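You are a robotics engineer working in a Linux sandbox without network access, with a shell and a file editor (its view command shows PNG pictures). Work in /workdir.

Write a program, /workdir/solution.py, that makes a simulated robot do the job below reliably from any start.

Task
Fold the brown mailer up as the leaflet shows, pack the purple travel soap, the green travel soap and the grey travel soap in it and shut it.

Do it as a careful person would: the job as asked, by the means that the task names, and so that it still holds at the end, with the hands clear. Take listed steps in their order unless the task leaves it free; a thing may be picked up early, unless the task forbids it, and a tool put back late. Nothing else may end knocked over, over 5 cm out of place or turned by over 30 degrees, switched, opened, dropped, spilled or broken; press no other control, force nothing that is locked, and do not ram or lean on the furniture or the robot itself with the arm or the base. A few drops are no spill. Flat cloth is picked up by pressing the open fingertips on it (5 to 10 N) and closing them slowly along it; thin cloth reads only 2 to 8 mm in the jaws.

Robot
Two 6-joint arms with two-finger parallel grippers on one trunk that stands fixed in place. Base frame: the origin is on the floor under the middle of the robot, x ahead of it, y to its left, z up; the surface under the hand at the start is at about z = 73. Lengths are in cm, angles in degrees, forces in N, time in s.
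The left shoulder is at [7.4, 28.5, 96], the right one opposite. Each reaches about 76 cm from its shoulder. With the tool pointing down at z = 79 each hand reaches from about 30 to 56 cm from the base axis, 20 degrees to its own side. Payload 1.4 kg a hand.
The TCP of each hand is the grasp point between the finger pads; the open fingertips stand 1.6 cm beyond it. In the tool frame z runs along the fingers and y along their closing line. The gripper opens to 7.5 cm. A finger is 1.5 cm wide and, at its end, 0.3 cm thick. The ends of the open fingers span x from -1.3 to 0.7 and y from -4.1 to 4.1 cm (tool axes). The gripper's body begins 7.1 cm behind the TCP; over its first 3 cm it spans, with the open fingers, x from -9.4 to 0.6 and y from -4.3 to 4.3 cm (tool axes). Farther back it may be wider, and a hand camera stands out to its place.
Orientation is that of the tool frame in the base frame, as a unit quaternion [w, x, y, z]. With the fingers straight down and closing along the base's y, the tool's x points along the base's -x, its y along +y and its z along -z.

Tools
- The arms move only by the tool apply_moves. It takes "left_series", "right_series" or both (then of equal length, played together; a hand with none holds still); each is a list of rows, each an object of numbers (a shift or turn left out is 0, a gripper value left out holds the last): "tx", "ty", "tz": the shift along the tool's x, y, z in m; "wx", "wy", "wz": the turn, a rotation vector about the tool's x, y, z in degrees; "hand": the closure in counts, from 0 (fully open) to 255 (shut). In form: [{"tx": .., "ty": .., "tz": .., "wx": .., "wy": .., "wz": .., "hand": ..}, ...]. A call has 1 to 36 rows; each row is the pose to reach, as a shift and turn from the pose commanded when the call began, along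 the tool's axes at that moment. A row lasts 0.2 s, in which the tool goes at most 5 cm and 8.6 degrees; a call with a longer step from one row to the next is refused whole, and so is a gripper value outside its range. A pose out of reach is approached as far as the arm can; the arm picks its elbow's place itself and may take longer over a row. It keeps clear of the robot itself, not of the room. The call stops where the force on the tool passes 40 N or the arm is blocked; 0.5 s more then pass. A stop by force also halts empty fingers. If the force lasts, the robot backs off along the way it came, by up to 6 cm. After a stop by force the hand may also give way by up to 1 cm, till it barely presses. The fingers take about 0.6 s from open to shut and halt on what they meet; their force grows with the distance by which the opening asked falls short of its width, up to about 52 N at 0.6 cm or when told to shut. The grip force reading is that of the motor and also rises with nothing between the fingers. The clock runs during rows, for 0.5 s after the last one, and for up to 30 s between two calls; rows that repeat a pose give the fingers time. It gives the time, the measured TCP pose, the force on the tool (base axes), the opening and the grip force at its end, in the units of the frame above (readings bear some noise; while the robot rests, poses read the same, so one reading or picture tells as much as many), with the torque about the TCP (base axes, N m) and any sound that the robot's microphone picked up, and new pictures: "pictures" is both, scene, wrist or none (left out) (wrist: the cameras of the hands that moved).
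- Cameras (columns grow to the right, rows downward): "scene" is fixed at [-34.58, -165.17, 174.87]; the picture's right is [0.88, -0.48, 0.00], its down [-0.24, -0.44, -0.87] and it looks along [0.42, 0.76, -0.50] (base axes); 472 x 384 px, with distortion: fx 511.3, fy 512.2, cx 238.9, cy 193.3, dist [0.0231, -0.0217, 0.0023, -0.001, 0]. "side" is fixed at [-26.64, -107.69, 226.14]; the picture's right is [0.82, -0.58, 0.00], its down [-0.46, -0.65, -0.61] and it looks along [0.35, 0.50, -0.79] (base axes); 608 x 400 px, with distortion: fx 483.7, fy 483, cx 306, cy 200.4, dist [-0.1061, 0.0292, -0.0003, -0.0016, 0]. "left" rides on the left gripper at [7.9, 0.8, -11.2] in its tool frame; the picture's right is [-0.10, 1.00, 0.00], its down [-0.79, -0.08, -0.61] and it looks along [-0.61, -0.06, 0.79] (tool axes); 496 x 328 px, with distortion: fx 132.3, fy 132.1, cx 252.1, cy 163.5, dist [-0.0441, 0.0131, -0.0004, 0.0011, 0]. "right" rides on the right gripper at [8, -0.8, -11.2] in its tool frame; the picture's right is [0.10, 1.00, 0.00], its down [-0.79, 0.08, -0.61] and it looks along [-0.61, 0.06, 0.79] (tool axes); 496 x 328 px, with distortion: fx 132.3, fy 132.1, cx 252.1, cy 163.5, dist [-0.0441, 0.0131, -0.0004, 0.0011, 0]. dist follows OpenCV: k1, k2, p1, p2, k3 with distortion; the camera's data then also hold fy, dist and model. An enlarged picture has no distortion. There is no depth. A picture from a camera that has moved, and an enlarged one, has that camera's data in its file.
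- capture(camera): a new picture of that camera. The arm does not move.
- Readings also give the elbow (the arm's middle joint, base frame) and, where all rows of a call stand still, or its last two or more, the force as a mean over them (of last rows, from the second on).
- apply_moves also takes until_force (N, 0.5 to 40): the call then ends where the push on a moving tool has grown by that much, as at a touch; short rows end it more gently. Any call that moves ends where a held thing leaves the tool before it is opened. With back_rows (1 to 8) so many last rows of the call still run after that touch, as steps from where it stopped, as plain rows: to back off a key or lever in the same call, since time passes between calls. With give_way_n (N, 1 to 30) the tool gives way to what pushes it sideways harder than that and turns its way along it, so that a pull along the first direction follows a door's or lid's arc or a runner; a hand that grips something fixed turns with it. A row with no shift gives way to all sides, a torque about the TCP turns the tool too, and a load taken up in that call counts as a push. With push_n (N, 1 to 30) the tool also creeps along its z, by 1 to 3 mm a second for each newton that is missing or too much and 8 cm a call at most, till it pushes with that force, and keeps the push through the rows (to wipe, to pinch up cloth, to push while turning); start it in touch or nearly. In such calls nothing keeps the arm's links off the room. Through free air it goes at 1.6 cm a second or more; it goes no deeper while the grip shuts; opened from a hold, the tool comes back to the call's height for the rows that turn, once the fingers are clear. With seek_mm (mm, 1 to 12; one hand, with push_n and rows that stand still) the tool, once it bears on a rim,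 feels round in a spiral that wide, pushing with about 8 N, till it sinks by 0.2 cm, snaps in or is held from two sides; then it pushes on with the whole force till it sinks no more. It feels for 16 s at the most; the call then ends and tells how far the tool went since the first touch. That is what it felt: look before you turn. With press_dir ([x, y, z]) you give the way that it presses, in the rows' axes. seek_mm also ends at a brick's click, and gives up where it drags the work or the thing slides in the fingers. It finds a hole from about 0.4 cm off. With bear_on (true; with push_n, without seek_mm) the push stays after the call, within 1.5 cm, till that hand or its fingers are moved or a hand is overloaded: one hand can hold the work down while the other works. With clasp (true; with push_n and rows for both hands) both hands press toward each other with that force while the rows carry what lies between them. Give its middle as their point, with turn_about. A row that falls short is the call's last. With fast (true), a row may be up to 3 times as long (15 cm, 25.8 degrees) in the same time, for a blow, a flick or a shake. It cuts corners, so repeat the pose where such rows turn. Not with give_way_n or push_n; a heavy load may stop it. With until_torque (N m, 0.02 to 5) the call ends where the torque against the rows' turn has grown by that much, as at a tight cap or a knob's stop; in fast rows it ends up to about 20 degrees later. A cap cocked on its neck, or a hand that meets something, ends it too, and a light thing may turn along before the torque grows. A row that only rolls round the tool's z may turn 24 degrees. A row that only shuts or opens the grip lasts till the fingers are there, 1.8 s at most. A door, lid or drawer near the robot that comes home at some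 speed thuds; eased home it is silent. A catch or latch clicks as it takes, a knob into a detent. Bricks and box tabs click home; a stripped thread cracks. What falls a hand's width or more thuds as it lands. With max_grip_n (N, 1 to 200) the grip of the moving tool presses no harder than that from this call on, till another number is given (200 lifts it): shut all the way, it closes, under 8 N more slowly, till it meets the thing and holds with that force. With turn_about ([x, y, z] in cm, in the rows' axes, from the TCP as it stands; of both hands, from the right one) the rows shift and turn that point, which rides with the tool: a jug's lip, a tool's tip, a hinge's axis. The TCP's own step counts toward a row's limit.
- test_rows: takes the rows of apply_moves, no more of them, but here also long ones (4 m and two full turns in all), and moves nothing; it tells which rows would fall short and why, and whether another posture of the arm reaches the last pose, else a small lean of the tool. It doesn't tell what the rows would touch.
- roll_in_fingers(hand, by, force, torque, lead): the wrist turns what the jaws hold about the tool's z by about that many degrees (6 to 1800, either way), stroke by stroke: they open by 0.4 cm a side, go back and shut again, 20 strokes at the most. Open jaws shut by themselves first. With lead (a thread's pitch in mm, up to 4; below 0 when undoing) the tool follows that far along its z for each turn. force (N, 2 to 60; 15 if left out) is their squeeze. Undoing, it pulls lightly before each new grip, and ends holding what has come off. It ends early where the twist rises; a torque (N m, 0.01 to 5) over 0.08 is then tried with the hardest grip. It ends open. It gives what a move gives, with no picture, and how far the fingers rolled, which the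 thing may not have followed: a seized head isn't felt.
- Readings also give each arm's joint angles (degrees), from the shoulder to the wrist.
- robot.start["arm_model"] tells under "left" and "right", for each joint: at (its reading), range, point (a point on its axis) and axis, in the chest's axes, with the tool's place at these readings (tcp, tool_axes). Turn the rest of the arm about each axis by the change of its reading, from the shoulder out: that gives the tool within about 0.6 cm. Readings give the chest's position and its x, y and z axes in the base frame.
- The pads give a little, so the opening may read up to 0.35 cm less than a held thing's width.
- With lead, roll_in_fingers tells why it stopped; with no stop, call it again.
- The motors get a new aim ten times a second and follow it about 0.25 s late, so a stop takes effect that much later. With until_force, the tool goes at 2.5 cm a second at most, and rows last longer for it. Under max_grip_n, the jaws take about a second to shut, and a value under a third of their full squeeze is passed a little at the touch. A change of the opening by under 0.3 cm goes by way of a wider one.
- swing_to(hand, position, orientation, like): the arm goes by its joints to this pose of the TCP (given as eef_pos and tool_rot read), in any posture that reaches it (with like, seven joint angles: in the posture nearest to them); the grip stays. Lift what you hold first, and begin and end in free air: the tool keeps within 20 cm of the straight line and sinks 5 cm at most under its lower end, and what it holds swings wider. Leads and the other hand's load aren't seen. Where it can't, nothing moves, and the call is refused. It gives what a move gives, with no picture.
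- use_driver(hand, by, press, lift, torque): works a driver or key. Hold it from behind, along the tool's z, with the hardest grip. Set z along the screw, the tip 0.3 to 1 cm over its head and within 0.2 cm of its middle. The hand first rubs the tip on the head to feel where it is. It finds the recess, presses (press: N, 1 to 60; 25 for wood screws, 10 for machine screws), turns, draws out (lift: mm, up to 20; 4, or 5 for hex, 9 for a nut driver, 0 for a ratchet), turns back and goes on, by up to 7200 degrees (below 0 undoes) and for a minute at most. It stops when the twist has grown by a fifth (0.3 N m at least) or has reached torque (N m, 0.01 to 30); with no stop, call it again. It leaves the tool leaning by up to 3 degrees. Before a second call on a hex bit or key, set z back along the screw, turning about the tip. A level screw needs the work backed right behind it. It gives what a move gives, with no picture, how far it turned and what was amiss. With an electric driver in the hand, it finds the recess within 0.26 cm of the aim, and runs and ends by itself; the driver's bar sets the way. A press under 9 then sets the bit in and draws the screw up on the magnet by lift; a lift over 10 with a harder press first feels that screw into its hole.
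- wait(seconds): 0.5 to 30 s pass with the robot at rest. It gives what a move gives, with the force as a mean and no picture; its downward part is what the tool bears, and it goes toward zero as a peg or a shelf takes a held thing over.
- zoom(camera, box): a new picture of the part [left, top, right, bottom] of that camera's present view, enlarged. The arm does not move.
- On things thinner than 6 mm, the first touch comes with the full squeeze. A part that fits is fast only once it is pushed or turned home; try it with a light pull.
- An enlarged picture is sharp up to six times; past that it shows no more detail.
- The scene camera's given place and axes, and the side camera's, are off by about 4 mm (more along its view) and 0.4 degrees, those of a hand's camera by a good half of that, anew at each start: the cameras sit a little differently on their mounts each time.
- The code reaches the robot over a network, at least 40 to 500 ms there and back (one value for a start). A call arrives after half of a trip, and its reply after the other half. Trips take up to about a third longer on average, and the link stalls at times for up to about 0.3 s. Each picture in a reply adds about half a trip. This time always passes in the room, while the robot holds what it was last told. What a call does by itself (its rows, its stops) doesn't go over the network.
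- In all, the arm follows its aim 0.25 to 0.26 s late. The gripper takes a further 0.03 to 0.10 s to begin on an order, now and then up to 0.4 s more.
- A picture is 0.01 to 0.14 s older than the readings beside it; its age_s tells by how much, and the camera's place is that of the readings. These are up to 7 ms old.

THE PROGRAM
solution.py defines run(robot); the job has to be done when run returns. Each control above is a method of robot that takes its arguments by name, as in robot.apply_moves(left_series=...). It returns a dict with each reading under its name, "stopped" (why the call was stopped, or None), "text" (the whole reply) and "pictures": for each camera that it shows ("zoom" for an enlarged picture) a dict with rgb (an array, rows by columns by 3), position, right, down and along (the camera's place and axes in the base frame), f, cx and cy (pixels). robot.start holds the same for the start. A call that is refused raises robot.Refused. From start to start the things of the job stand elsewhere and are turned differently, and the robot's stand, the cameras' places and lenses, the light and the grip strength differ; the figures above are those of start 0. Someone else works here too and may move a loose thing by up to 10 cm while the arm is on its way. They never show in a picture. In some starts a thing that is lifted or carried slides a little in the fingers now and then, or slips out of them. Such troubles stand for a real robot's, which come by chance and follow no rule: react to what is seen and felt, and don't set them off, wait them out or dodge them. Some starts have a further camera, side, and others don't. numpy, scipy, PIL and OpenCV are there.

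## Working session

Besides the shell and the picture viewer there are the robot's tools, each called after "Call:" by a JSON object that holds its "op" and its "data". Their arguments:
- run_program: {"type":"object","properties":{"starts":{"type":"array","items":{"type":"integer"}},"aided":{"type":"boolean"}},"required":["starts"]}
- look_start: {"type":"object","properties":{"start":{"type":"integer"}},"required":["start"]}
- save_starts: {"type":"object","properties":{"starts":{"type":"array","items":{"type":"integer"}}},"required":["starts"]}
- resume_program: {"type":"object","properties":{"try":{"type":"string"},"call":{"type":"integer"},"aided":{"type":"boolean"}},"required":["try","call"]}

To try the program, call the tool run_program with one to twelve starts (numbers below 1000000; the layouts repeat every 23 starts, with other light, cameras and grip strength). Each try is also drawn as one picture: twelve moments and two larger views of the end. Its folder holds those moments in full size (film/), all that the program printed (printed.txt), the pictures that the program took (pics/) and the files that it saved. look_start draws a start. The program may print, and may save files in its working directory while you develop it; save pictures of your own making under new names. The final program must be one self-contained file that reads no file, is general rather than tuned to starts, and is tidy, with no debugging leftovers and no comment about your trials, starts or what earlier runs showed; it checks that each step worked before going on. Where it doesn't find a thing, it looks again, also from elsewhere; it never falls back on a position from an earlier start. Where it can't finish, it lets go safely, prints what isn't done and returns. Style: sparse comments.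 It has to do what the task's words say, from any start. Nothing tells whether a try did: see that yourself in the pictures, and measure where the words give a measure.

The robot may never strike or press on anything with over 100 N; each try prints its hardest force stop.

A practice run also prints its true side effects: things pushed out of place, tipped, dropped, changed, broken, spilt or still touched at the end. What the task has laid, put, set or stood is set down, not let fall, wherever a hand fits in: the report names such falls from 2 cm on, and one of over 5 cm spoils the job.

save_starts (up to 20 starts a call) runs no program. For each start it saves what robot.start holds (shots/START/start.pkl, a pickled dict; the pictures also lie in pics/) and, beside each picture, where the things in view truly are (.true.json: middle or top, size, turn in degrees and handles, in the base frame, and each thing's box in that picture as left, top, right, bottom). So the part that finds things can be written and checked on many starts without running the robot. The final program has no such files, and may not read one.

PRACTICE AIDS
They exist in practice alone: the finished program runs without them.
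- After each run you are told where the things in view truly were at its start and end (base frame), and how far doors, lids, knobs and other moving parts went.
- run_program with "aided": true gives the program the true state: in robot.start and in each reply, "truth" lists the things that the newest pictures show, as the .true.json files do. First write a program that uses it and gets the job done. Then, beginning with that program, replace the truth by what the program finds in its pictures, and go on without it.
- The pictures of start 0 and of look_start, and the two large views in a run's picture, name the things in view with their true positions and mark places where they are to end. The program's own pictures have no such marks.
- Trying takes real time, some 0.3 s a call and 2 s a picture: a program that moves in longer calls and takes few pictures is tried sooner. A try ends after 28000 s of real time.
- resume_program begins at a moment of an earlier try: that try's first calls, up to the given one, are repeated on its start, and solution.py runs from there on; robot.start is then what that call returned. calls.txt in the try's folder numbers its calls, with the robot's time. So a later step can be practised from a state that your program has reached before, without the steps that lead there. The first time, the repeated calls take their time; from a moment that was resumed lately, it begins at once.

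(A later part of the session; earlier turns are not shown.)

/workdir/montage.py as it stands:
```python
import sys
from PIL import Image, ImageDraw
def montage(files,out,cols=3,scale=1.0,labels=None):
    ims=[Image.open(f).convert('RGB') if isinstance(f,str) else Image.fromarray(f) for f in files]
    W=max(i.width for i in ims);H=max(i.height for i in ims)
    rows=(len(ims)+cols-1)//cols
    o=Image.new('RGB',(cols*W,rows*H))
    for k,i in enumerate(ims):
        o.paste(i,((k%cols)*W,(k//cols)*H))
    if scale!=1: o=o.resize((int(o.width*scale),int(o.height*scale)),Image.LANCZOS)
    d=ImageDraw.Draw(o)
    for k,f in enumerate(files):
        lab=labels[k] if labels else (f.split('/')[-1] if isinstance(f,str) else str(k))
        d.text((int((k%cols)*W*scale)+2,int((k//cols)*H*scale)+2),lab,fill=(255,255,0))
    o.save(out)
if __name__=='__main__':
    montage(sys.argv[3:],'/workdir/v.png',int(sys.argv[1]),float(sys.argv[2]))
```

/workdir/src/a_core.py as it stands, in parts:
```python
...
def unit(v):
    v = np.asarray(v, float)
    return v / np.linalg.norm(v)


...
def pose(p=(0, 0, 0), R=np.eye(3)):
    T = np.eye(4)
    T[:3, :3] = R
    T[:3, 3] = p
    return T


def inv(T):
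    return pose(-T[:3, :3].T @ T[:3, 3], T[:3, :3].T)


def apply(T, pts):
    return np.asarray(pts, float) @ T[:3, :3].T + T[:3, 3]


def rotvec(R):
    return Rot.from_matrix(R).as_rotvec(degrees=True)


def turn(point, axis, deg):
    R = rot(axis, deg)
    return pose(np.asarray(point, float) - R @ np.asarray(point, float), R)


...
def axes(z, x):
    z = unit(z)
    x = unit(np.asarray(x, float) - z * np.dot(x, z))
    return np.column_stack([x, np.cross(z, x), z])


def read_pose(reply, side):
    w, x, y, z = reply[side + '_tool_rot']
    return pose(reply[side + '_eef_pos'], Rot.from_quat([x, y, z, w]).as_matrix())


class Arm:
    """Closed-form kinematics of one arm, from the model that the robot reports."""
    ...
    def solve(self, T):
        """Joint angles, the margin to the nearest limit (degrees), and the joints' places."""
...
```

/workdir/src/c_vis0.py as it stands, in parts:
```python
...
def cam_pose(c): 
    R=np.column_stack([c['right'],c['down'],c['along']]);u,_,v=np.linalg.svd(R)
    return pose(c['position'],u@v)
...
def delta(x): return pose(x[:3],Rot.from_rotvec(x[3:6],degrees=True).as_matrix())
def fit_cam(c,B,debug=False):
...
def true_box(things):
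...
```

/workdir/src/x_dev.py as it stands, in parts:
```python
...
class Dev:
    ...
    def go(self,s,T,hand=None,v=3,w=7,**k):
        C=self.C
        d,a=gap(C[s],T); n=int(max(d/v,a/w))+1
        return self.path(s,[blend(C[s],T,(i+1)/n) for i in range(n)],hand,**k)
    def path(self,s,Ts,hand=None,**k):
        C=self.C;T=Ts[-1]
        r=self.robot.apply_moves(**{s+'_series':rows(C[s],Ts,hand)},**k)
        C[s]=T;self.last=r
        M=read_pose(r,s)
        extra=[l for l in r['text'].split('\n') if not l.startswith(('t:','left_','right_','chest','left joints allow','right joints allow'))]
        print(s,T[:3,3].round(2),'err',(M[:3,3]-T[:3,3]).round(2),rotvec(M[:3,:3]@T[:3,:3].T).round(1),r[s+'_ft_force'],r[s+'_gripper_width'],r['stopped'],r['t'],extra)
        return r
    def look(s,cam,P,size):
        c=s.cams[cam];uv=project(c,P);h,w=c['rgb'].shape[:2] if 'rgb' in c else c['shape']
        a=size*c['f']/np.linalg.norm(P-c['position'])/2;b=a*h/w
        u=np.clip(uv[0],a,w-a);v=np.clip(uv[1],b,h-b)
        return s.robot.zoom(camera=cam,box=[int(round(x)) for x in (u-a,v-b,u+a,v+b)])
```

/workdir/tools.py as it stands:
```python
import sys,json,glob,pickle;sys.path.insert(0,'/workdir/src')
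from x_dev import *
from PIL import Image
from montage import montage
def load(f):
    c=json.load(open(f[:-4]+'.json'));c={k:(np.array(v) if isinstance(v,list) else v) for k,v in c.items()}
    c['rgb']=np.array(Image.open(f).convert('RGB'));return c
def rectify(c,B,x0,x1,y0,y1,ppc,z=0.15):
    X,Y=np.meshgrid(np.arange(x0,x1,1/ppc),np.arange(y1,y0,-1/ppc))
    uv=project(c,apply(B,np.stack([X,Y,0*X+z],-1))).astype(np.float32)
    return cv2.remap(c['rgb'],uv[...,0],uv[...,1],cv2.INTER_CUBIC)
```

Call:
{"op": "run_program", "data": {"starts": [11,9], "aided": true}}

```text
start 11: the program ran to its end; ended at 141 s after 91 calls; force stops 0; side effects: none; picture: runs/006_start11/film.png
truly, at the start (base frame, cm): brown mailer middle [36.6, -4.9, 73.1], turned -99.0 degrees; travel soap middle [27.0, 36.7, 73.9], turned -132.0 degrees; brown mailer inside top [37.0, -5.0, 73.3], turned -99.0 degrees; travel soap middle [49.3, 22.5, 73.9], turned -133.0 degrees; travel soap middle [40.0, -33.5, 73.9], turned -127.0 degrees; brown mailer left front ear middle [29.7, 8.7, 73.1], turned to -0.0 degrees (shut 90.0, open 0.0); brown mailer left wall top middle [39.4, 12.8, 73.1], turned to 0.0 degrees (shut 90.0, open 0.0); brown mailer right front ear middle [25.9, -15.8, 73.1], turned to -0.0 degrees (shut 90.0, open 0.0); brown mailer left outer wall middle [38.8, 8.9, 73.1], turned to -0.0 degrees (shut 90.0, open 0.0); brown mailer right outer wall middle [34.5, -18.8, 73.1], turned to -0.0 degrees (shut 90.0, open 0.0); brown mailer left inner wall middle [40.0, 16.7, 73.1], turned to 0.0 degrees (shut 90.0, open 0.0); brown mailer right wall top middle [33.9, -22.7, 73.1], turned to 0.0 degrees (shut 90.0, open 0.0); brown mailer front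 wall middle [27.7, -3.6, 73.1], turned to -0.0 degrees (shut 90.0, open 0.0); brown mailer right inner wall middle [33.3, -26.6, 73.1], turned to 0.0 degrees (shut 90.0, open 0.0); brown mailer right back ear middle [43.5, -18.6, 73.1], turned to 0.0 degrees (shut 90.0, open 0.0); brown mailer back wall middle [45.6, -6.3, 73.1], turned to -0.0 degrees (shut 90.0, open 0.0)
truly, at the end (base frame, cm): brown mailer middle [36.6, -4.9, 73.1], turned -99.0 degrees; travel soap middle [27.0, 36.7, 73.9], turned -132.0 degrees; brown mailer inside top [37.0, -5.0, 73.3], turned -99.0 degrees; travel soap middle [49.3, 22.5, 73.9], turned -133.0 degrees; travel soap middle [40.0, -33.5, 73.9], turned -127.0 degrees; brown mailer right inner wall middle [33.3, -26.6, 73.1], turned to 0.0 degrees (shut 90.0, open 0.0); brown mailer right wall top middle [33.9, -22.7, 73.1], turned to 0.0 degrees (shut 90.0, open 0.0); brown mailer right outer wall middle [34.5, -18.8, 73.1], turned to -0.0 degrees (shut 90.0, open 0.0); brown mailer right front ear middle [25.9, -15.8, 73.1], turned to -0.0 degrees (shut 90.0, open 0.0); brown mailer left inner wall middle [40.0, 16.7, 73.1], turned to 0.0 degrees (shut 90.0, open 0.0); brown mailer right back ear middle [43.5, -18.6, 73.1], turned to 0.0 degrees (shut 90.0, open 0.0); brown mailer left wall top middle [39.4, 12.8, 73.1], turned to 0.0 degrees (shut 90.0, open 0.0); brown mailer left front ear middle [29.7, 8.7, 73.1], turned to -0.0 degrees (shut 90.0, open 0.0); brown mailer right lid wing middle [52.5, -19.4, 73.1], turned to 0.0 degrees (shut 90.0, open 0.0); brown mailer left outer wall middle [38.8, 8.9, 73.1], turned to -0.0 degrees (shut 90.0, open 0.0)
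truly, parts that move: brown mailer left front ear turns from 90 (shut) to 0 (open) degrees: -0 at the start, -0 to -0 on the way, -0 at the end; brown mailer left wall top turns from 90 (shut) to 0 (open) degrees: 0 at the start, 0 to 0 on the way, 0 at the end; brown mailer right front ear turns from 90 (shut) to 0 (open) degrees: -0 at the start, -0 to -0 on the way, -0 at the end; brown mailer left outer wall turns from 90 (shut) to 0 (open) degrees: -0 at the start, -0 to -0 on the way, -0 at the end; brown mailer right outer wall turns from 90 (shut) to 0 (open) degrees: -0 at the start, -0 to -0 on the way, -0 at the end; brown mailer left inner wall turns from 90 (shut) to 0 (open) degrees: 0 at the start, 0 to 0 on the way, 0 at the end; brown mailer right wall top turns from 90 (shut) to 0 (open) degrees: 0 at the start, 0 to 0 on the way, 0 at the end; brown mailer front wall turns from 90 (shut) to 0 (open) degrees: -0 at the start, -0 to -0 on the way, -0 at the end
81.95] err [-0.47 -0.58  0.28] [ 1.3  1.2 -1.9] [-4.4, -1.3, 0.5] 0.0 None 63.3 []
right [ 28. -45.  98.] err [-0.94 -0.44 -0.24] [ 1.6  1.4 -1.7] [-0.2, 0.8, 0.8] 0.0 None 67.2 []
left [36.86  2.6  81.32] err [-0.02  0.18  0.1 ] [ 0.1  0.  -0.3] [-2.8, 1.6, -0.1] 0.0 None 71.1 []
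left [40.61 -8.6  84.22] err [0.01 0.26 0.18] [0.4 0.2 0.5] [0.6, -1.4, -0.1] 0.0 None 73.2 []
left [47.41  0.64 86.58] err [ 0.    0.07 -0.31] [0.  0.5 0.4] [-1.8, 2.6, -0.5] 0.0 None 76.7 []
left [38.13 -2.3  79.17] err [ 0.03 -0.11  0.18] [-0.6  0.   0.4] [-1.1, 3.6, 0.9] 7.49 None 78.7 []
left [42.77 -2.56 79.26] err [-0.19  0.08  0.07] [ 0.2  0.3 -0.4] [1.3, -1.6, 0.0] 0.0 None 81.2 []
left [34.06  4.5  84.62] err [ 0.25 -0.13 -0.15] [-0.2  0.3 -0. ] [1.6, -1.4, -0.1] 0.0 None 83.2 []
left [ 40.43 -14.31  85.02] err [0.24 0.19 0.31] [-0.5 -0.2  0.3] [0.3, -0.6, 0.6] 0.0 None 86.5 []
left [33.77  6.82 85.75] err [-0.03 -0.05 -0.19] [ 0.1  0.  -0.3] [0.5, -0.8, 0.1] 7.49 None 91.7 []
left [39.08  3.07 80.44] err [-0.04  0.08 -0.13] [0.  0.8 0.2] [1.4, -0.4, -1.5] 0.0 None 96.8 []
left [33.51  6.57 80.92] err [-0.14 -0.06 -0.15] [-0.2  0.3 -0.5] [0.4, -1.0, 0.5] 0.0 None 102.0 []
left [36.54  4.35 79.94] err [0.14 0.15 0.13] [-0.4 -0.2  0.6] [-0.6, 1.6, 0.8] 0.0 None 106.5 []
left [31.25  1.03 86.41] err [ 0.15 -0.09 -0.08] [-0.2  0.1  0.4] [0.4, -1.3, 0.4] 7.49 None 109.0 []
left [41.18 -3.93 80.56] err [-0.1   0.07  0.11] [0.4 0.1 0.3] [0.6, -0.9, -0.3] 0.0 None 111.2 []
left [37.15  1.86 83.63] err [-0.01  0.03 -0.31] [-0.2  0.1  0.4] [2.1, -1.7, 0.0] 0.0 None 112.9 []
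left [36.96  3.94 82.39] err [ 0.02  0.04 -0.02] [ 0.1  0.5 -0.3] [-0.9, 0.6, 0.0] 0.0 None 114.5 []
left [ 38.23 -15.56  80.17] err [-0.04  0.23  0.18] [0.1 0.5 0.1] [1.6, -0.8, 0.0] 7.49 None 116.9 []
left [39.21 -8.54 79.32] err [-0.09 -0.17  0.19] [ 0.2 -0.2 -0.5] [-3.3, 2.1, -0.6] 0.0 None 122.2 []
left [40.43 -9.67 80.64] err [ 0.19 -0.29  0.49] [ 0.1 -0.8 -0.2] [0.6, -0.5, -0.4] 0.0 None 124.8 []
left [3.934e+01 5.000e-02 8.457e+01] err [ 0.11 -0.1  -0.15] [-0.4  0.3  0.4] [2.0, -1.0, 0.2] 0.0 None 127.7 []
left [ 35.16 -16.05  87.37] err [-0.01  0.32  0.03] [0.2 0.  0.4] [-1.5, 3.4, -0.2] 7.49 None 129.9 []
left [31.26  6.45 81.11] err [-0.03 -0.11 -0.1 ] [-0.3  0.6  0.2] [0.9, -0.6, -1.3] 0.0 None 133.6 []
left [30.26 -0.7  85.4 ] err [-0.03 -0.    0.07] [-0.1 -0.   0.3] [-1.4, 0.7, 0.5] 0.0 None 136.4 []
left [28. 45. 98.] err [ 0.04 -0.24 -0.08] [-0.  -0.5 -0.5] [-2.4, -1.4, -1.0] 0.0 None 141.4 []

start 9: the program ran to its end; ended at 129 s after 91 calls; force stops 0; side effects: none; picture: runs/006_start9/film.png
truly, at the start (base frame, cm): brown mailer middle [40.8, -7.6, 73.1], turned -79.0 degrees; travel soap middle [39.0, 35.2, 73.9], turned 40.0 degrees; brown mailer inside top [41.2, -7.5, 73.3], turned -79.0 degrees; travel soap middle [69.3, 23.9, 73.9], turned 89.0 degrees; travel soap middle [38.2, -40.2, 73.9], turned -176.0 degrees; brown mailer right front ear middle [34.5, -21.5, 73.1], turned to -0.0 degrees (shut 90.0, open 0.0); brown mailer front wall middle [32.0, -9.3, 73.1], turned to -0.0 degrees (shut 90.0, open 0.0); brown mailer right outer wall middle [43.6, -21.3, 73.1], turned to -0.0 degrees (shut 90.0, open 0.0); brown mailer right wall top middle [44.4, -25.2, 73.1], turned to 0.0 degrees (shut 90.0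, open 0.0); brown mailer left inner wall middle [36.6, 13.9, 73.1], turned to 0.0 degrees (shut 90.0, open 0.0); brown mailer left wall top middle [37.3, 10.1, 73.1], turned to 0.0 degrees (shut 90.0, open 0.0); brown mailer left outer wall middle [38.1, 6.2, 73.1], turned to -0.0 degrees (shut 90.0, open 0.0); brown mailer left front ear middle [29.7, 2.9, 73.1], turned to -0.0 degrees (shut 90.0, open 0.0); brown mailer right inner wall middle [45.1, -29.1, 73.1], turned to 0.0 degrees (shut 90.0, open 0.0); brown mailer right back ear middle [52.0, -18.0, 73.1], turned to 0.0 degrees (shut 90.0, open 0.0); brown mailer back wall middle [49.7, -5.8, 73.1], turned to -0.0 degrees (shut 90.0, open 0.0)
truly, at the end (base frame, cm): brown mailer middle [40.8, -7.6, 73.1], turned -79.0 degrees; travel soap middle [39.0, 35.2, 73.9], turned 40.0 degrees; brown mailer inside top [41.2, -7.5, 73.3], turned -79.0 degrees; travel soap middle [69.3, 23.9, 73.9], turned 89.0 degrees; travel soap middle [38.2, -40.2, 73.9], turned -176.0 degrees; brown mailer right inner wall middle [45.1, -29.1, 73.1], turned to 0.0 degrees (shut 90.0, open 0.0); brown mailer right front ear middle [34.5, -21.5, 73.1], turned to -0.0 degrees (shut 90.0, open 0.0); brown mailer right wall top middle [44.4, -25.2, 73.1], turned to 0.0 degrees (shut 90.0, open 0.0); brown mailer right outer wall middle [43.6, -21.3, 73.1], turned to -0.0 degrees (shut 90.0, open 0.0); brown mailer left inner wall middle [36.6, 13.9, 73.1], turned to 0.0 degrees (shut 90.0, open 0.0); brown mailer left wall top middle [37.3, 10.1, 73.1], turned to 0.0 degrees (shut 90.0, open 0.0); brown mailer front wall middle [32.0, -9.3, 73.1], turned to -0.0 degrees (shut 90.0, open 0.0); brown mailer right back ear middle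 [52.0, -18.0, 73.1], turned to 0.0 degrees (shut 90.0, open 0.0)
truly, parts that move: brown mailer right front ear turns from 90 (shut) to 0 (open) degrees: -0 at the start, -0 to -0 on the way, -0 at the end; brown mailer front wall turns from 90 (shut) to 0 (open) degrees: -0 at the start, -0 to -0 on the way, -0 at the end; brown mailer right outer wall turns from 90 (shut) to 0 (open) degrees: -0 at the start, -0 to -0 on the way, -0 at the end; brown mailer right wall top turns from 90 (shut) to 0 (open) degrees: 0 at the start, 0 to 0 on the way, 0 at the end; brown mailer left inner wall turns from 90 (shut) to 0 (open) degrees: 0 at the start, 0 to 0 on the way, 0 at the end; brown mailer left wall top turns from 90 (shut) to 0 (open) degrees: 0 at the start, 0 to 0 on the way, 0 at the end; brown mailer left outer wall turns from 90 (shut) to 0 (open) degrees: -0 at the start, -0 to -0 on the way, -0 at the end; brown mailer left front ear turns from 90 (shut) to 0 (open) degrees: -0 at the start, -0 to -0 on the way, -0 at the end

right [46.89 -6.51 81.95] err [-0.15 -0.01  0.13] [-0.1 -0.3 -0.3] [-2.9, -1.0, 0.4] 0.0 None 56.1 []
right [ 28. -45.  98.] err [-0.03  0.15 -0.06] [ 0.3  0.  -0.2] [-0.2, 0.5, -0.5] 0.0 None 60.0 []
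left [38.47 -0.4  81.32] err [0.35 0.21 0.13] [-0.1 -0.4 -0. ] [-1.7, 1.3, -0.1] 0.0 None 63.9 []
left [45.83 -9.64 84.22] err [0.05 0.45 0.04] [0.2 0.1 0.4] [-3.5, 3.1, -0.3] 0.0 None 65.6 []
left [49.05  1.37 86.58] err [-0.08  0.15 -0.3 ] [-0.3  0.5  0.4] [3.0, -0.8, 0.5] 0.0 None 69.0 []
left [41.34 -4.57 79.17] err [-0.01  0.24  0.16] [-0.5  0.2  0.3] [-0.2, 0.4, 0.5] 7.47 None 70.7 []
left [45.79 -3.22 79.26] err [-0.01  0.1  -0.19] [ 0.4  0.1 -0. ] [3.5, -2.5, -0.3] 0.0 None 72.9 []
left [35.18  0.42 84.62] err [ 0.24 -0.08 -0.24] [-0.3  0.3 -0.1] [1.8, -1.2, -1.2] 0.0 None 74.5 []
left [34.11  2.5  85.75] err [ 0.02 -0.09  0.1 ] [ 0.4 -0.2 -0.5] [0.7, -1.2, -0.4] 0.0 None 77.4 []
left [40.39  0.8  80.44] err [-0.01  0.12 -0.19] [0.2 0.4 0.5] [0.2, 0.0, -1.0] 7.51 None 82.2 []
left [33.96  2.17 80.92] err [-0.16  0.04 -0.14] [ 0.   0.3 -0.3] [0.3, -1.0, -0.7] 0.0 None 87.0 []
left [37.57  1.13 79.94] err [0.14 0.11 0.17] [-0.3 -0.3  0.6] [-1.7, 1.4, 0.7] 0.0 None 91.3 []
left [33.73 -3.8  86.41] err [ 0.11  0.15 -0.36] [-0.1  0.5  0.4] [-0.8, -0.1, -0.3] 0.0 None 93.5 []
left [44.76 -5.06 80.56] err [-0.25 -0.09  0.4 ] [ 0.2 -0.4 -0. ] [2.1, -1.5, -0.1] 7.47 None 95.4 []
left [38.99 -1.   83.63] err [-0.03  0.22 -0.3 ] [0.1 0.5 0.2] [1.2, -1.7, -0.3] 0.0 None 96.9 []
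left [38.1   0.89 82.39] err [ 0.06  0.07 -0.21] [-0.   0.4  0. ] [4.4, -2.0, -0.8] 0.0 None 97.9 []
left [ 45.98 -16.99  80.17] err [0.04 0.38 0.04] [0.2 0.5 0.2] [-2.2, 2.4, -0.3] 0.0 None 100.0 []
left [41.67 -1.95 84.57] err [ 0.14 -0.18 -0.23] [ 0.4 -0.3 -0.3] [2.7, -1.4, -0.7] 7.47 None 103.4 []
left [31.88  1.29 81.11] err [ 0.06  0.15 -0.18] [0.3 0.3 0.3] [0.7, -0.6, 0.7] 0.0 None 107.2 []
left [33.4  -5.76 85.4 ] err [-0.02  0.01  0.32] [-0.4 -0.5  0.2] [0.9, -0.8, -0.6] 0.0 None 109.8 []
left [42.1  -1.73 87.05] err [-0.18 -0.14  0.1 ] [-0.2 -0.5 -0.4] [-3.2, 0.7, -0.3] 0.0 None 114.8 []
left [35.88 -1.13 83.94] err [0.2  0.02 0.07] [-0.2 -0.1  0.6] [1.1, -1.5, -0.4] 7.47 None 117.2 []
left [40.04  0.24 82.76] err [-0.04  0.06 -0.21] [0.2 0.5 0.2] [1.3, -1.6, -0.1] 0.0 None 120.5 []
left [39.21  0.41 83.39] err [-0.11  0.02 -0.23] [ 0.5  0.2 -0.4] [1.6, -0.6, -0.3] 0.0 None 124.5 []
left [28. 45. 98.] err [ 0.   -0.12 -0.23] [-0.1 -0.5  0.1] [-2.0, -1.6, -2.2] 0.0 None 128.6 []
```

```bash
cd /workdir; grep -n "\['" runs/006_start11/printed.txt | cut -c1-330; sed -i 's/^        print(s,T\[:3,3\]/        say(s,T[:3,3]/' src/x_dev.py; cat >> src/x_dev.py <<'E'
np.set_printoptions(suppress=True,linewidth=200)
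def say(*a):
    with open('log.txt','a') as f: print(*a,file=f)
E
cat > cal.py <<'E'
from tools import *
from c_vis0 import *
for run in ('006_start11','006_start9'):
    st,B,log=pickle.load(open(f'runs/{run}/log.pkl','rb'))
    out=[]
    for s,T,r,z in log:
        Tc,n,res=fit_cam(z,B)
        if Tc is None: print('fail');continue
        M=read_pose(r,s);T0=cam_pose(z)
        Mt=Tc@inv(T0)@M
        q=Arm(st,s).solve(M)[0];qt=Arm(st,s).solve(Mt)[0]
        out.append((s,q,qt,M,Mt,n,res,T,Tc,T0))
        if run=='006_start9': print(s[0],n,round(res,2),'dp',(Mt[:3,3]-M[:3,3]).round(2),'dw',rotvec(Mt[:3,:3]@M[:3,:3].T).round(1),'q',q.round(0),'dq',(qt-q).round(1))
    pickle.dump(out,open(f'{run}.cal','wb'))
E
python3 cal.py
```

```text
r 179 0.16 dp [-0.61 -0.29  0.57] dw [ 3.1 -1.2 -0.3] q [ 15.  13. 129.   1. 109. -12.] dq [-1.4 -2.6  3.5 -3.1  2.8  0.8]
r 131 0.11 dp [-0.58 -0.13 -0.16] dw [ 4.  -0.7 -1.2] q [41. 47. 76. 40. 67. 23.] dq [-0.5 -3.5  6.6 -5.5  2.2  1.6]
r 96 0.16 dp [-0.42 -0.21  0.37] dw [ 3.   0.9 -0.8] q [ 51.  18. 118.  17.  85. -79.] dq [-0.6 -2.3  2.3 -1.7  2.2  1.4]
r 119 0.16 dp [-0.55  0.06  0.17] dw [ 3.3 -1.1 -0.9] q [ 32.  31. 109.  19.  64. -70.] dq [-0.2 -2.3  2.9 -2.5  1.8  1.7]
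r 94 0.19 dp [-0.26 -0.19 -0.03] dw [ 3.  -0.1 -2.4] q [ 39.  23. 107.  45.  96. -71.] dq [-1.  -2.2  3.1 -3.1  2.1  1.6]
r 102 0.19 dp [-0.27 -0.54  0.52] dw [ 2.5  1.  -0.2] q [ 47.  28. 112.   2.  97. -62.] dq [-1.2 -2.1  2.5 -1.6  2.5  0.8]
r 164 0.12 dp [-0.55  0.09  0.14] dw [ 3.2 -0.2 -1.3] q [ 37.  19. 108.  36.  89. -41.] dq [-0.5 -2.5  3.1 -2.7  2.1  1.5]
r 68 0.13 dp [-0.17 -0.24  0.16] dw [ 2.4 -0.3 -2.4] q [ 38.  41.  75.  66. 112.  -5.] dq [-1.  -3.1  4.9 -4.1  1.8  1.5]
r 70 0.12 dp [-0.37 -0.13  0.4 ] dw [ 2.5 -0.4 -2. ] q [ 33.  33.  95.  49. 111.  26.] dq [-0.7 -3.   4.2 -3.5  1.8  1.5]
r 159 0.14 dp [-0.46 -0.11  0.69] dw [ 3.  -0.8 -0.2] q [ 22.   9. 139.  -6.  99. -73.] dq [-1.  -2.6  2.3 -1.6  2.4  1. ]
r 136 0.11 dp [-0.66 -0.26  0.64] dw [ 2.8 -1.8 -1. ] q [ 10.  34.  95.  25. 111.  41.] dq [-1.  -3.3  5.5 -4.9  2.2  1.3]
r 197 0.13 dp [-0.69  0.16  0.43] dw [ 3.5 -1.5 -0.8] q [ 23.  -2. 136.  13.  83.  33.] dq [-0.5 -3.6  3.5 -2.6  2.1  1.7]
r 175 0.12 dp [-0.61  0.06  0.24] dw [ 3.7 -0.9 -0.2] q [ 35.   9. 141.  -8.  72.  20.] dq [-0.5 -2.5  3.5 -3.5  2.2  1.5]
r 128 0.23 dp [-0.33 -0.41  0.13] dw [ 3.  -0.2 -2. ] q [37. 60. 49. 64. 99.  9.] dq [-1.  -5.   9.3 -6.5  2.1  1.3]
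r 169 0.22 dp [-0.67  0.06  0.68] dw [ 2.8 -1.8 -1.3] q [ 14.  23. 105.  28.  96.  48.] dq [-0.5 -3.5  4.6 -3.7  1.7  1.7]
r 161 0.21 dp [-0.49 -0.03  0.23] dw [ 3.8 -1.  -0.7] q [ 31.  16. 138.  -7.  67. -34.] dq [-0.8 -2.6  2.9 -2.5  2.4  1.5]
r 192 0.18 dp [-0.48 -0.08  0.41] dw [ 3.1 -1.1 -1.2] q [ 23.  17. 122.  21. 102.   2.] dq [-1.  -2.9  3.7 -3.2  2.2  1.1]
r 143 0.12 dp [-0.59 -0.17  0.25] dw [ 3.4 -1.3 -1.2] q [26. 35. 86. 35. 88. 23.] dq [-0.7 -3.6  6.  -5.1  2.1  1.5]
r 135 0.1 dp [-0.63 -0.1  -0.06] dw [ 3.3  0.7 -0.9] q [ 53.  30. 107.  19.  77.  -8.] dq [-0.4 -2.2  3.8 -3.5  2.1  1.6]
r 186 0.16 dp [-0.26 -0.06  0.28] dw [ 2.7 -1.2 -2. ] q [ 20.  39.  77.  58.  95. -72.] dq [-0.8 -2.7  3.7 -3.3  2.   1.5]
r 139 0.17 dp [-0.54  0.25  0.33] dw [ 3.3 -1.3 -1.6] q [ 28.  30. 111.  21.  73.  68.] dq [-0.2 -2.5  3.8 -3.3  1.8  2.2]
r 144 0.15 dp [-0.47  0.06  0.33] dw [ 2.7 -1.5 -2.2] q [25. 51. 68. 56. 92. 58.] dq [-0.4 -4.1  7.2 -5.6  1.6  2.1]
l 104 0.18 dp [ 0.34  0.45 -0.41] dw [ 0.5  0.2 -1. ] q [-35.  46.  79.  53.  83. -77.] dq [ 0.6  1.1 -1.1  0.6  0.3  1.6]
l 104 0.25 dp [ 0.37  0.78 -0.83] dw [ 0.7 -0.1 -1.5] q [-37.  51.  68.  36.  81. -73.] dq [ 0.9  1.  -0.2 -0.  -0.4  2.5]
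l 168 0.21 dp [ 0.35  0.42 -0.6 ] dw [ 1.2  1.  -1.6] q [-38.  47.  67.  43. 100.  17.] dq [ 0.6  1.6 -1.6  1.2 -0.5  2.2]
l 100 0.14 dp [ 0.54  0.5  -0.7 ] dw [ 1.9  1.3 -1.4] q [-56.  59.  67.  43. 121.  25.] dq [ 0.8  1.5 -1.2  0.7 -0.4  2.5]
l 146 0.15 dp [ 0.24  0.41 -0.67] dw [ 0.9  0.4 -1.8] q [-38.  56.  65.  39.  82.   6.] dq [ 0.4  1.6 -1.7  1.3 -0.2  2.3]
l 204 0.2 dp [ 0.4   0.51 -0.64] dw [ 1.5  0.7 -1.6] q [-50.  28. 103.  28. 109. -24.] dq [ 0.8  1.2 -0.4  0.  -0.4  2.5]
l 175 0.28 dp [ 0.11  0.18 -0.36] dw [ 0.3 -0.2 -1.4] q [-29.  29. 104.  39.  67. -65.] dq [ 0.2  0.9 -0.8  0.5  0.2  1.8]
l 104 0.19 dp [ 0.43  0.37 -0.53] dw [ 0.7  0.9 -1.3] q [-40.  45.  83.  45.  77.  65.] dq [ 0.7  1.8 -2.   1.8 -0.3  2.1]
l 123 0.19 dp [ 0.28  0.42 -0.5 ] dw [ 0.9  0.1 -1.3] q [-37.  27. 115.  23.  85. -74.] dq [ 0.6  1.2 -0.9  0.5  0.2  2.1]
l 116 0.17 dp [ 0.39  0.33 -0.46] dw [ 0.8  0.4 -1.3] q [-40.  38.  95.  34.  75.  44.] dq [ 0.5  1.4 -1.5  1.3 -0.   2. ]
l 121 0.16 dp [ 0.4   0.47 -0.73] dw [ 1.5  0.8 -1.4] q [-59.  34.  90.  47.  97.  75.] dq [ 0.8  1.2 -0.4  0.6 -0.2  2.2]
l 86 0.29 dp [ 0.25  0.8  -0.53] dw [ 0.8  0.  -1.5] q [-37.  47.  81.  32.  60.  81.] dq [ 0.9  0.8 -0.7  1.8 -0.2  2.9]
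l 110 0.18 dp [ 0.38  0.3  -0.58] dw [ 0.6  0.9 -1.3] q [-44.  46.  72.  62.  79.  85.] dq [ 0.7  1.8 -1.8  1.5 -0.2  2. ]
l 102 0.17 dp [ 0.47  0.39 -0.55] dw [ 0.8  1.3 -1.3] q [-46.  45.  78.  56.  85.  72.] dq [ 0.9  1.9 -2.1  1.8 -0.3  2.2]
l 62 0.23 dp [ 0.54  0.86 -0.73] dw [ 2.1  0.6 -1.5] q [-53.  61.  62.  23.  90.  70.] dq [ 1.   1.1 -1.3  2.3 -0.7  2.6]
l 169 0.21 dp [ 0.21  0.29 -0.66] dw [ 1.   0.4 -1.9] q [-39.  45.  73.  45.  85. -11.] dq [ 0.3  1.5 -1.3  0.9 -0.1  2.2]
l 204 0.23 dp [ 0.73  0.4  -0.6 ] dw [ 3.   0.9 -1. ] q [-68.  32. 124.   2. 129.  67.] dq [ 1.4  1.5 -1.   0.7 -0.5  2.9]
l 84 0.17 dp [ 0.26  0.49 -0.7 ] dw [ 1.1 -0.5 -1.5] q [-47.  20. 121.   3.  61.  80.] dq [ 0.8  1.  -0.3  1.1 -0.5  2.9]
l 154 0.24 dp [ 0.14  0.3  -0.58] dw [ 0.8 -0.4 -1.6] q [-32.  34.  92.  28.  73. -49.] dq [ 0.3  1.  -0.6  0.4 -0.   2.1]
l 164 0.14 dp [ 0.41  0.47 -0.62] dw [ 0.9  0.4 -1.5] q [-45.  35.  91.  38.  88.  -7.] dq [ 0.7  1.2 -0.6  0.3 -0.3  2.2]
l 133 0.26 dp [ 0.41  0.35 -0.59] dw [ 1.2  1.2 -1.5] q [-47.  38.  91.  40.  91.  77.] dq [ 0.8  1.7 -1.8  1.7 -0.4  2.3]
l 174 0.25 dp [ 0.17  0.29 -0.51] dw [ 0.6  0.2 -1.7] q [-36.  43.  80.  47.  82. -26.] dq [ 0.2  1.2 -0.9  0.6  0.   2. ]
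```

```bash
cd /workdir; cat > cal2.py <<'E'
from tools import *
from c_vis0 import *
for run in ('006_start11','006_start9'):
    st,B,log=pickle.load(open(f'runs/{run}/log.pkl','rb'))
    out=pickle.load(open(f'{run}.cal','rb'))
    for side in SIDES:
        A=Arm(st,side)
        O=[o for o in out if o[0]==side and o[5]>60]
        def jaxes(M):
            q,_,P=A.solve(M);a=np.radians(q[0]);lat=np.array([-np.sin(a),np.cos(a),0]);al=unit(P[3]-P[2])
            return [(A.base,UP),(P[0],lat),(P[1],lat),(P[2],lat),(P[3],np.cross(lat,al)),(P[3],M[:3,2])]
        J=[jaxes(o[3]) for o in O]
        c0=pose([40,0,75])
        def model(x,kind,M,j):
            T=M
            if 'j' in kind:
                for (p,a),d in list(zip(j,x[12:18]))[::-1]: T=turn(p,a,d)@T
            if 'g' in kind:
                for (p,a),d in list(zip(j,x[18:22]))[1:][::-1]: T=turn(p,a,d*np.cross(j[4][0]-p,-UP)@a/30)@T
            if 'b' in kind: T=c0@delta(x[:6])@inv(c0)@T
            if 'p' in kind: T=c0@delta(np.r_[x[:3],0,0,x[5]])@inv(c0)@T
            if 't' in kind: T=T@delta(x[6:12])
            return T
        for kind in ('b','bt','pt','ptj','ptjg'):
            def f(x):
                r=[]
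                for o,j in zip(O,J):
                    T=model(x,kind,o[3],j);r.append(np.r_[T[:3,3]-o[4][:3,3],0.2*rotvec(T[:3,:3]@o[4][:3,:3].T)])
                return np.r_[np.ravel(r),x*0.02]
            r=least_squares(f,np.zeros(22));e=r.fun[:-22].reshape(-1,6)
            print(run,side,kind,'rms',(e.std(0)*[1,1,1,5,5,5]).round(2),r.x.round(2) if kind in('ptjg',) else '')
        print('  meas-cmd rms',np.std([o[3][:3,3]-o[7][:3,3] for o in O],0).round(2))
E
python3 cal2.py; grep right runs/006_start11/printed.txt | cut -c1-130 | sed -n 1,24p
```

```text
006_start11 left b rms [0.47 0.53 0.17 1.31 1.6  0.56] 
006_start11 left bt rms [0.1  0.17 0.1  0.15 0.24 0.18] 
006_start11 left pt rms [0.1  0.15 0.16 0.38 0.59 0.35] 
006_start11 left ptj rms [0.08 0.13 0.09 0.19 0.21 0.25] 
006_start11 left ptjg rms [0.08 0.09 0.09 0.22 0.17 0.25] [-0.38 -1.07 -0.49 -0.    0.   -1.82  0.11 -0.31  0.07  0.06 -0.09 -2.77  1.85 -1.5   0.82  0.61 -0.96 -2.8  -0.    0.79  0.07  3.04]
  meas-cmd rms [0.11 0.15 0.2 ]
006_start11 right b rms [0.2  0.47 0.33 0.91 0.87 0.35] 
006_start11 right bt rms [0.19 0.28 0.31 0.38 0.75 0.37] 
006_start11 right pt rms [0.17 0.31 0.22 0.69 1.39 0.47] 
006_start11 right ptj rms [0.08 0.19 0.09 0.22 0.23 0.17] 
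006_start11 right ptjg rms [0.05 0.15 0.08 0.29 0.32 0.17] [-0.03  1.73 -0.94  0.    0.    2.36 -0.02  0.18 -0.37 -0.14 -0.39  1.51 -1.74 -3.52  1.28  2.69  2.64  1.52 -0.    1.59 -0.17  3.41]
  meas-cmd rms [0.22 0.33 0.28]
006_start9 left b rms [0.18 0.21 0.08 0.59 0.51 0.2 ] 
006_start9 left bt rms [0.13 0.16 0.09 0.2  0.17 0.21] 
006_start9 left pt rms [0.12 0.16 0.11 0.39 0.35 0.27] 
006_start9 left ptj rms [0.12 0.14 0.08 0.16 0.16 0.21] 
006_start9 left ptjg rms [0.09 0.12 0.09 0.2  0.16 0.21] [-0.04 -0.92 -0.15  0.    0.   -0.85 -0.03 -0.08  0.    0.33 -0.16  1.19  1.64  0.03  0.04  0.12  0.2   1.18  0.   -0.03  1.05  3.27]
  meas-cmd rms [0.14 0.15 0.21]
006_start9 right b rms [0.15 0.2  0.39 0.42 0.78 0.69] 
006_start9 right bt rms [0.08 0.14 0.31 0.38 0.79 0.37] 
006_start9 right pt rms [0.08 0.13 0.25 0.63 1.14 0.48] 
006_start9 right ptj rms [0.09 0.16 0.11 0.25 0.19 0.17] 
006_start9 right ptjg rms [0.06 0.11 0.1  0.24 0.36 0.17] [-1.64  1.23 -1.05  0.   -0.    2.29  0.17 -0.12 -0.47 -0.29 -0.21  0.77 -2.95 -4.35  1.86 -1.03 -2.    0.75 -0.    1.9  -1.11  0.31]
  meas-cmd rms [0.16 0.13 0.2 ]
right [ 34.8  -12.62  84.5 ] err [0.27 0.26 0.25] [-0.1 -0.2 -0.3] [0.3, 0.3, 1.4] 0.0 None 5.3 []
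right [43.38 -1.85 82.03] err [ 0.03 -0.07  0.22] [0.2 0.2 0.1] [-3.1, -1.9, 0.6] 0.0 None 7.7 []
right [34.49  2.59 86.5 ] err [ 0.23  0.01 -0.14] [ 0.  -0.2 -0.5] [-0.8, -0.3, -0.3] 0.0 None 12.0 []
right [ 39.92 -16.67  84.41] err [-0.01  0.34  0.26] [0.2 0.1 0.7] [0.3, 1.1, 0.0] 7.49 None 14.3 []
right [30.73 -4.42 85.23] err [-0.06 -0.24  0.06] [-0.  -0.1 -0.6] [-0.2, 0.1, -0.4] 0.0 None 16.7 []
right [39.82  5.74 83.59] err [-0.04 -0.03  0.27] [-0.2 -0.2  0.3] [-0.9, -2.3, -0.1] 0.0 None 18.6 []
right [33.01 -6.64 87.4 ] err [-0.05  0.33 -0.11] [0.4 0.1 0.3] [1.9, 0.2, -0.3] 0.0 None 20.6 []
right [31.31  3.38 87.55] err [-0.05 -0.01  0.07] [ 0.2 -0.5  0.5] [-1.4, -2.4, -0.2] 7.46 None 23.1 []
right [29.69  1.62 85.46] err [-0.15  0.13 -0.19] [-0.1  0.3  0.6] [2.8, 1.7, -0.1] 0.0 None 25.1 []
right [ 34.8  -14.24  84.9 ] err [-0.07  0.1  -0.09] [-0.1  0.4 -0.3] [1.5, 1.6, 0.0] 0.0 None 29.2 []
right [ 43.28 -13.91  85.6 ] err [-0.04 -0.01 -0.03] [-0.5 -0.3  0.3] [-2.8, 0.5, -0.3] 0.0 None 34.1 []
right [ 28.63 -11.75  87.25] err [0.18 0.1  0.03] [ 0.4  0.1 -0.5] [0.6, -0.1, -1.2] 7.49 None 36.4 []
right [31.2  -8.75 82.96] err [-0.22 -0.24  0.74] [ 1.8  1.5 -1.8] [0.3, 0.1, 0.1] 0.0 None 37.9 ["right hand out of reach, approa
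right [41.44  3.88 82.8 ] err [-0.07 -0.63  0.3 ] [ 1.3  1.6 -1.6] [-3.1, -2.4, -0.1] 0.0 None 40.2 []
right [ 38.62 -14.17  87.1 ] err [-0.42 -0.5   0.18] [ 1.1  2.1 -0.9] [1.3, -0.5, 0.5] 0.0 None 42.9 []
right [ 31.23 -16.15  81.57] err [-0.5  -0.3   0.38] [ 1.7  1.9 -1.8] [1.2, 0.3, -0.5] 7.46 None 46.9 []
right [30.29 -8.76 82.76] err [-0.38 -0.28  0.58] [ 1.   1.1 -1.3] [-0.6, -0.7, -0.4] 0.0 None 49.4 []
right [43.35 -8.09 86.26] err [-0.31 -0.69  0.25] [ 1.6  1.5 -0.9] [-2.0, -0.8, -0.4] 0.0 None 51.4 []
right [33.78  4.98 81.84] err [-0.14 -0.71  0.83] [ 1.3  1.9 -2. ] [-0.5, -1.0, 0.2] 0.0 None 54.1 []
right [ 40.77 -17.04  86.91] err [-0.48 -0.57  0.06] [ 1.1  1.4 -1.8] [0.4, 0.5, -0.2] 7.49 None 56.7 []
right [36.93 -9.59 79.77] err [-0.16 -0.4   0.65] [ 1.6  1.2 -1.3] [-0.1, 0.4, -1.0] 0.0 None 61.4 []
right [42.67 -6.03 81.95] err [-0.47 -0.58  0.28] [ 1.3  1.2 -1.9] [-4.4, -1.3, 0.5] 0.0 None 63.3 []
right [ 28. -45.  98.] err [-0.94 -0.44 -0.24] [ 1.6  1.4 -1.7] [-0.2, 0.8, 0.8] 0.0 None 67.2 []
```

```bash
cd /workdir; grep "out of reach" runs/006_start11/printed.txt | cut -c80-400
cat >> src/x_dev.py <<'E'
SHORT={'front wall':'front','back wall':'back','lid':'lid','tuck flap':'tuck'}
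for _s,_k in (('left','L'),('right','R')):
    SHORT.update({_s+' outer wall':'outer'+_k,_s+' wall top':'top'+_k,_s+' inner wall':'inner'+_k,_s+' front ear':'ear_f'+_k,_s+' back ear':'ear_b'+_k,_s+' lid wing':'wing'+_k})
def true_angles(r):
    return {SHORT[t['name'][13:]]:t['now'] for t in r.get('truth',[]) if 'now' in t}
def true_base(r):
    m=[t for t in r.get('truth',[]) if t['name']=='brown mailer']
    return m and (m[0]['centre'],m[0]['yaw'],m[0]['tilt'])
E
cat > solution.py <<'E'
import sys,os,pickle
sys.path.insert(0,'/workdir/src')
from c_vis0 import *
from x_dev import *
def run(robot):
    d=Dev(robot); B=true_box(robot.start['truth'])
    def T(p,z,x): return B@pose(p,axes(z,x))
    def calib(s):
        z=robot.zoom(camera=s,box=[99,10,397,207])['pictures']['zoom']
        Tc,n,res=fit_cam(z,B);E=cam_pose(z)@inv(Tc);say('calib',s,n,res);return E
    def show(tag,pic=True):
        r=d.look('scene',apply(B,[0,-2,5]),45)
        say(tag,true_base(r),{k:v for k,v in true_angles(r).items() if abs(v)>0.5})
    H=T([-4,0,6],[0.3,0.2,-1],[-1,0,0])
    d.go('left',H,hand=255);EL=calib('left')
    d.go('left',EL@T([-4,0,2.6],[0.3,0.2,-1],[-1,0,0]))
    d.go('left',EL@T([-4,0,1.0],[0.3,0.2,-1],[-1,0,0]),v=0.4)
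    z=[0,0.6,-1];x=[0,-1,0]
    R=axes(z,x)
    def F(y,h): return B@pose([4,y,h],R)@pose([1.0,0,-1.6])
    d.go('right',F(-15,5),hand=255);ER=calib('right')
    d.go('right',ER@F(-14.5,1))
    d.go('right',ER@F(-14.5,-0.3),v=0.3)
    show('down')
    robot.zoom(camera='right',box=[198,110,298,176])
    d.go('right',ER@F(-12.2,-0.1),v=0.3)
    show('push')
    robot.zoom(camera='right',box=[198,110,298,176])
    def arc(a,r=6.6): return ER@F(-5.4-r*np.cos(np.radians(a)),r*np.sin(np.radians(a)))
    d.path('right',[arc(a) for a in np.linspace(2,20,10)])
    show('20')
    robot.zoom(camera='right',box=[198,110,298,176])
    d.path('right',[arc(a,6.0) for a in np.linspace(22,45,10)])
    show('45')
    d.go('right',arc(45,9));show('rel')
E
```

```text
.1] 0.0 None 37.9 ["right hand out of reach, approached as far as the arm can: row 3 (row 3: the arm would meet the robot's body; short by 0.7 cm and 3.0 degrees)"]
```

Call:
{"op": "run_program", "data": {"starts": [14], "aided": true}}

```text
start 14: the program ran to its end; ended at 19 s after 20 calls; force stops 0; side effects: parcel is still touched; picture: runs/007_start14/film.png
truly, at the start (base frame, cm): brown mailer middle [46.9, -2.9, 73.1], turned -85.0 degrees; travel soap middle [42.4, 25.9, 73.9], turned 11.0 degrees; brown mailer inside top [47.3, -2.8, 73.3], turned -85.0 degrees; travel soap middle [54.5, 37.3, 73.9], turned 102.0 degrees; travel soap middle [49.8, -45.8, 73.9], turned -98.0 degrees; brown mailer left front ear middle [36.9, 8.7, 73.1], turned to -0.0 degrees (shut 90.0, open 0.0); brown mailer left wall top middle [45.2, 15.0, 73.1], turned to 0.0 degrees (shut 90.0, open 0.0); brown mailer left inner wall middle [44.9, 19.0, 73.1], turned to 0.0 degrees (shut 90.0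, open 0.0); brown mailer left outer wall middle [45.6, 11.1, 73.1], turned to -0.0 degrees (shut 90.0, open 0.0); brown mailer front wall middle [37.9, -3.7, 73.1], turned to -0.0 degrees (shut 90.0, open 0.0); brown mailer right front ear middle [39.1, -16.0, 73.1], turned to -0.0 degrees (shut 90.0, open 0.0); brown mailer left back ear middle [54.6, 10.3, 73.1], turned to 0.0 degrees (shut 90.0, open 0.0); brown mailer right outer wall middle [48.1, -16.8, 73.1], turned to -0.0 degrees (shut 90.0, open 0.0); brown mailer right wall top middle [48.5, -20.8, 73.1], turned to 0.0 degrees (shut 90.0, open 0.0); brown mailer right inner wall middle [48.8, -24.7, 73.1], turned to 0.0 degrees (shut 90.0, open 0.0); brown mailer back wall middle [55.9, -2.0, 73.1], turned to -0.0 degrees (shut 90.0, open 0.0)
truly, at the end (base frame, cm): brown mailer middle [46.9, -2.9, 73.1], turned -85.0 degrees; travel soap middle [42.4, 25.9, 73.9], turned 11.0 degrees; brown mailer inside top [47.3, -2.9, 73.3], turned -85.0 degrees; travel soap middle [54.5, 37.3, 73.9], turned 102.0 degrees; travel soap middle [49.8, -45.8, 73.9], turned -98.0 degrees; brown mailer left outer wall middle [45.7, 11.0, 73.1], turned to 0.0 degrees (shut 90.0, open 0.0); brown mailer front wall middle [37.9, -3.7, 73.2], turned to 0.0 degrees (shut 90.0, open 0.0); brown mailer back wall middle [56.0, -2.1, 73.1], turned to 0.0 degrees (shut 90.0, open 0.0); brown mailer left front ear middle [36.9, 8.6, 73.2], turned to 0.0 degrees (shut 90.0, open 0.0); brown mailer left back ear middle [54.7, 10.2, 73.1], turned to 0.0 degrees (shut 90.0, open 0.0); brown mailer left wall top middle [45.3, 15.0, 73.1], turned to -0.0 degrees (shut 90.0, open 0.0); brown mailer right front ear middle [39.2, -16.1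, 73.2], turned to -0.0 degrees (shut 90.0, open 0.0); brown mailer left inner wall middle [45.0, 18.9, 73.1], turned to -0.0 degrees (shut 90.0, open 0.0); brown mailer right outer wall middle [48.2, -16.8, 73.1], turned to 0.0 degrees (shut 90.0, open 0.0); brown mailer lid middle [64.8, -1.3, 73.1], turned to -0.0 degrees (shut 90.0, open 0.0); brown mailer right back ear middle [56.9, -14.4, 73.2], turned to 0.0 degrees (shut 90.0, open 0.0)
truly, parts that move: brown mailer left front ear turns from 90 (shut) to 0 (open) degrees: -0 at the start, -0 to -0 on the way, 0 at the end; brown mailer left wall top turns from 90 (shut) to 0 (open) degrees: 0 at the start, 0 to 0 on the way, -0 at the end; brown mailer left inner wall turns from 90 (shut) to 0 (open) degrees: 0 at the start, 0 to 0 on the way, -0 at the end; brown mailer left outer wall turns from 90 (shut) to 0 (open) degrees: -0 at the start, -0 to -0 on the way, 0 at the end; brown mailer front wall turns from 90 (shut) to 0 (open) degrees: -0 at the start, -0 to -0 on the way, 0 at the end; brown mailer right front ear turns from 90 (shut) to 0 (open) degrees: -0 at the start, -0 to -0 on the way, -0 at the end; brown mailer left back ear turns from 90 (shut) to 0 (open) degrees: 0 at the start, 0 to 0 on the way, 0 at the end; brown mailer right outer wall turns from 90 (shut) to 0 (open) degrees: -0 at the start, -0 to -0 on the way, 0 at the end
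```

```bash
cd /workdir; cat > show.sh <<'E'
#!/bin/bash
# show.sh [cols scale] : log and pictures of the newest run
d=$(ls -dt /workdir/runs/*/ | head -1); cat $d/log.txt | cut -c1-260 | tail -${N:-40}
python3 /workdir/montage.py ${1:-4} ${2:-0.8} $(ls $d/pics/*zoom.png | tail -${M:-12})
E
chmod +x show.sh; ./show.sh
```

```text
left [46.51  1.12 79.  ] err [-0.12  0.41  0.17] [ 0.2 -0.   0.9] [-1.4, 1.8, 0.6] 0.0 None 3.2 []
calib left 76 0.23380925050870777
left [46.02  1.64 75.65] err [-0.11 -0.09  0.2 ] [ 0.  -0.5  0.2] [-0.3, 0.4, 1.8] 0.0 None 4.5 []
left [46.01  1.58 74.05] err [-0.11 -0.02  1.07] [ 0.  -0.2  0.2] [-2.2, 0.8, 4.0] 0.0 None 5.9 []
right [30.61 -8.35 78.86] err [ 0.21 -0.11  1.64] [ 0.4  2.2 -0.5] [0.8, 0.3, 1.1] 0.0 None 7.9 ["right hand out of reach, approached as far as the arm can: row 7 (row 7: the arm would meet the robot's body; short by 1.3 cm and 2.0 degrees)"]
calib right 181 0.24343770063508605
right [30.94 -8.24 75.  ] err [-0.14 -0.2   5.51] [0.1 0.6 0.4] [-0.1, -0.2, 0.7] 0.0 None 8.9 ["right hand out of reach, approached as far as the arm can: row 1 (row 1: the arm would meet the robot's body; short by 2.0 cm and 1.0 degrees)"]
right [30.9  -8.24 73.7 ] err [-0.1  -0.2   6.81] [0.1 0.6 0.4] [-0.2, 0.3, -0.2] 0.0 None 9.8 ["right hand out of reach, approached as far as the arm can: row 1 (row 1: the arm would meet the robot's body; short by 0.3 cm and 0.0 degrees)"]
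down ([46.9, -2.9, 73.1], -85.0, 0) {}
right [33.2  -8.07 73.84] err [-0.29 -0.33  6.4 ] [-0.4  0.5  0.3] [-0.5, 0.4, -0.5] 0.0 None 12.3 []
push ([46.9, -2.9, 73.1], -85.0, 0) {}
right [33.86 -8.03 76.18] err [-0.29 -0.27  6.11] [-0.7  0.8  0.3] [-0.8, -0.1, -1.9] 0.0 None 15.2 []
20 ([46.9, -2.9, 73.1], -85.0, 0) {}
right [35.87 -7.9  78.11] err [-0.27 -0.3   6.23] [-0.6  0.6  0.3] [-0.1, 0.3, -1.0] 0.0 None 18.2 []
45 ([46.9, -2.9, 73.1], -85.0, 0) {}
right [33.82 -8.07 80.29] err [ 0.12 -0.05  6.43] [0.1 0.5 0.5] [1.0, 0.7, -1.0] 0.0 None 19.1 []
rel ([46.9, -2.9, 73.1], -85.0, 0) {}
```

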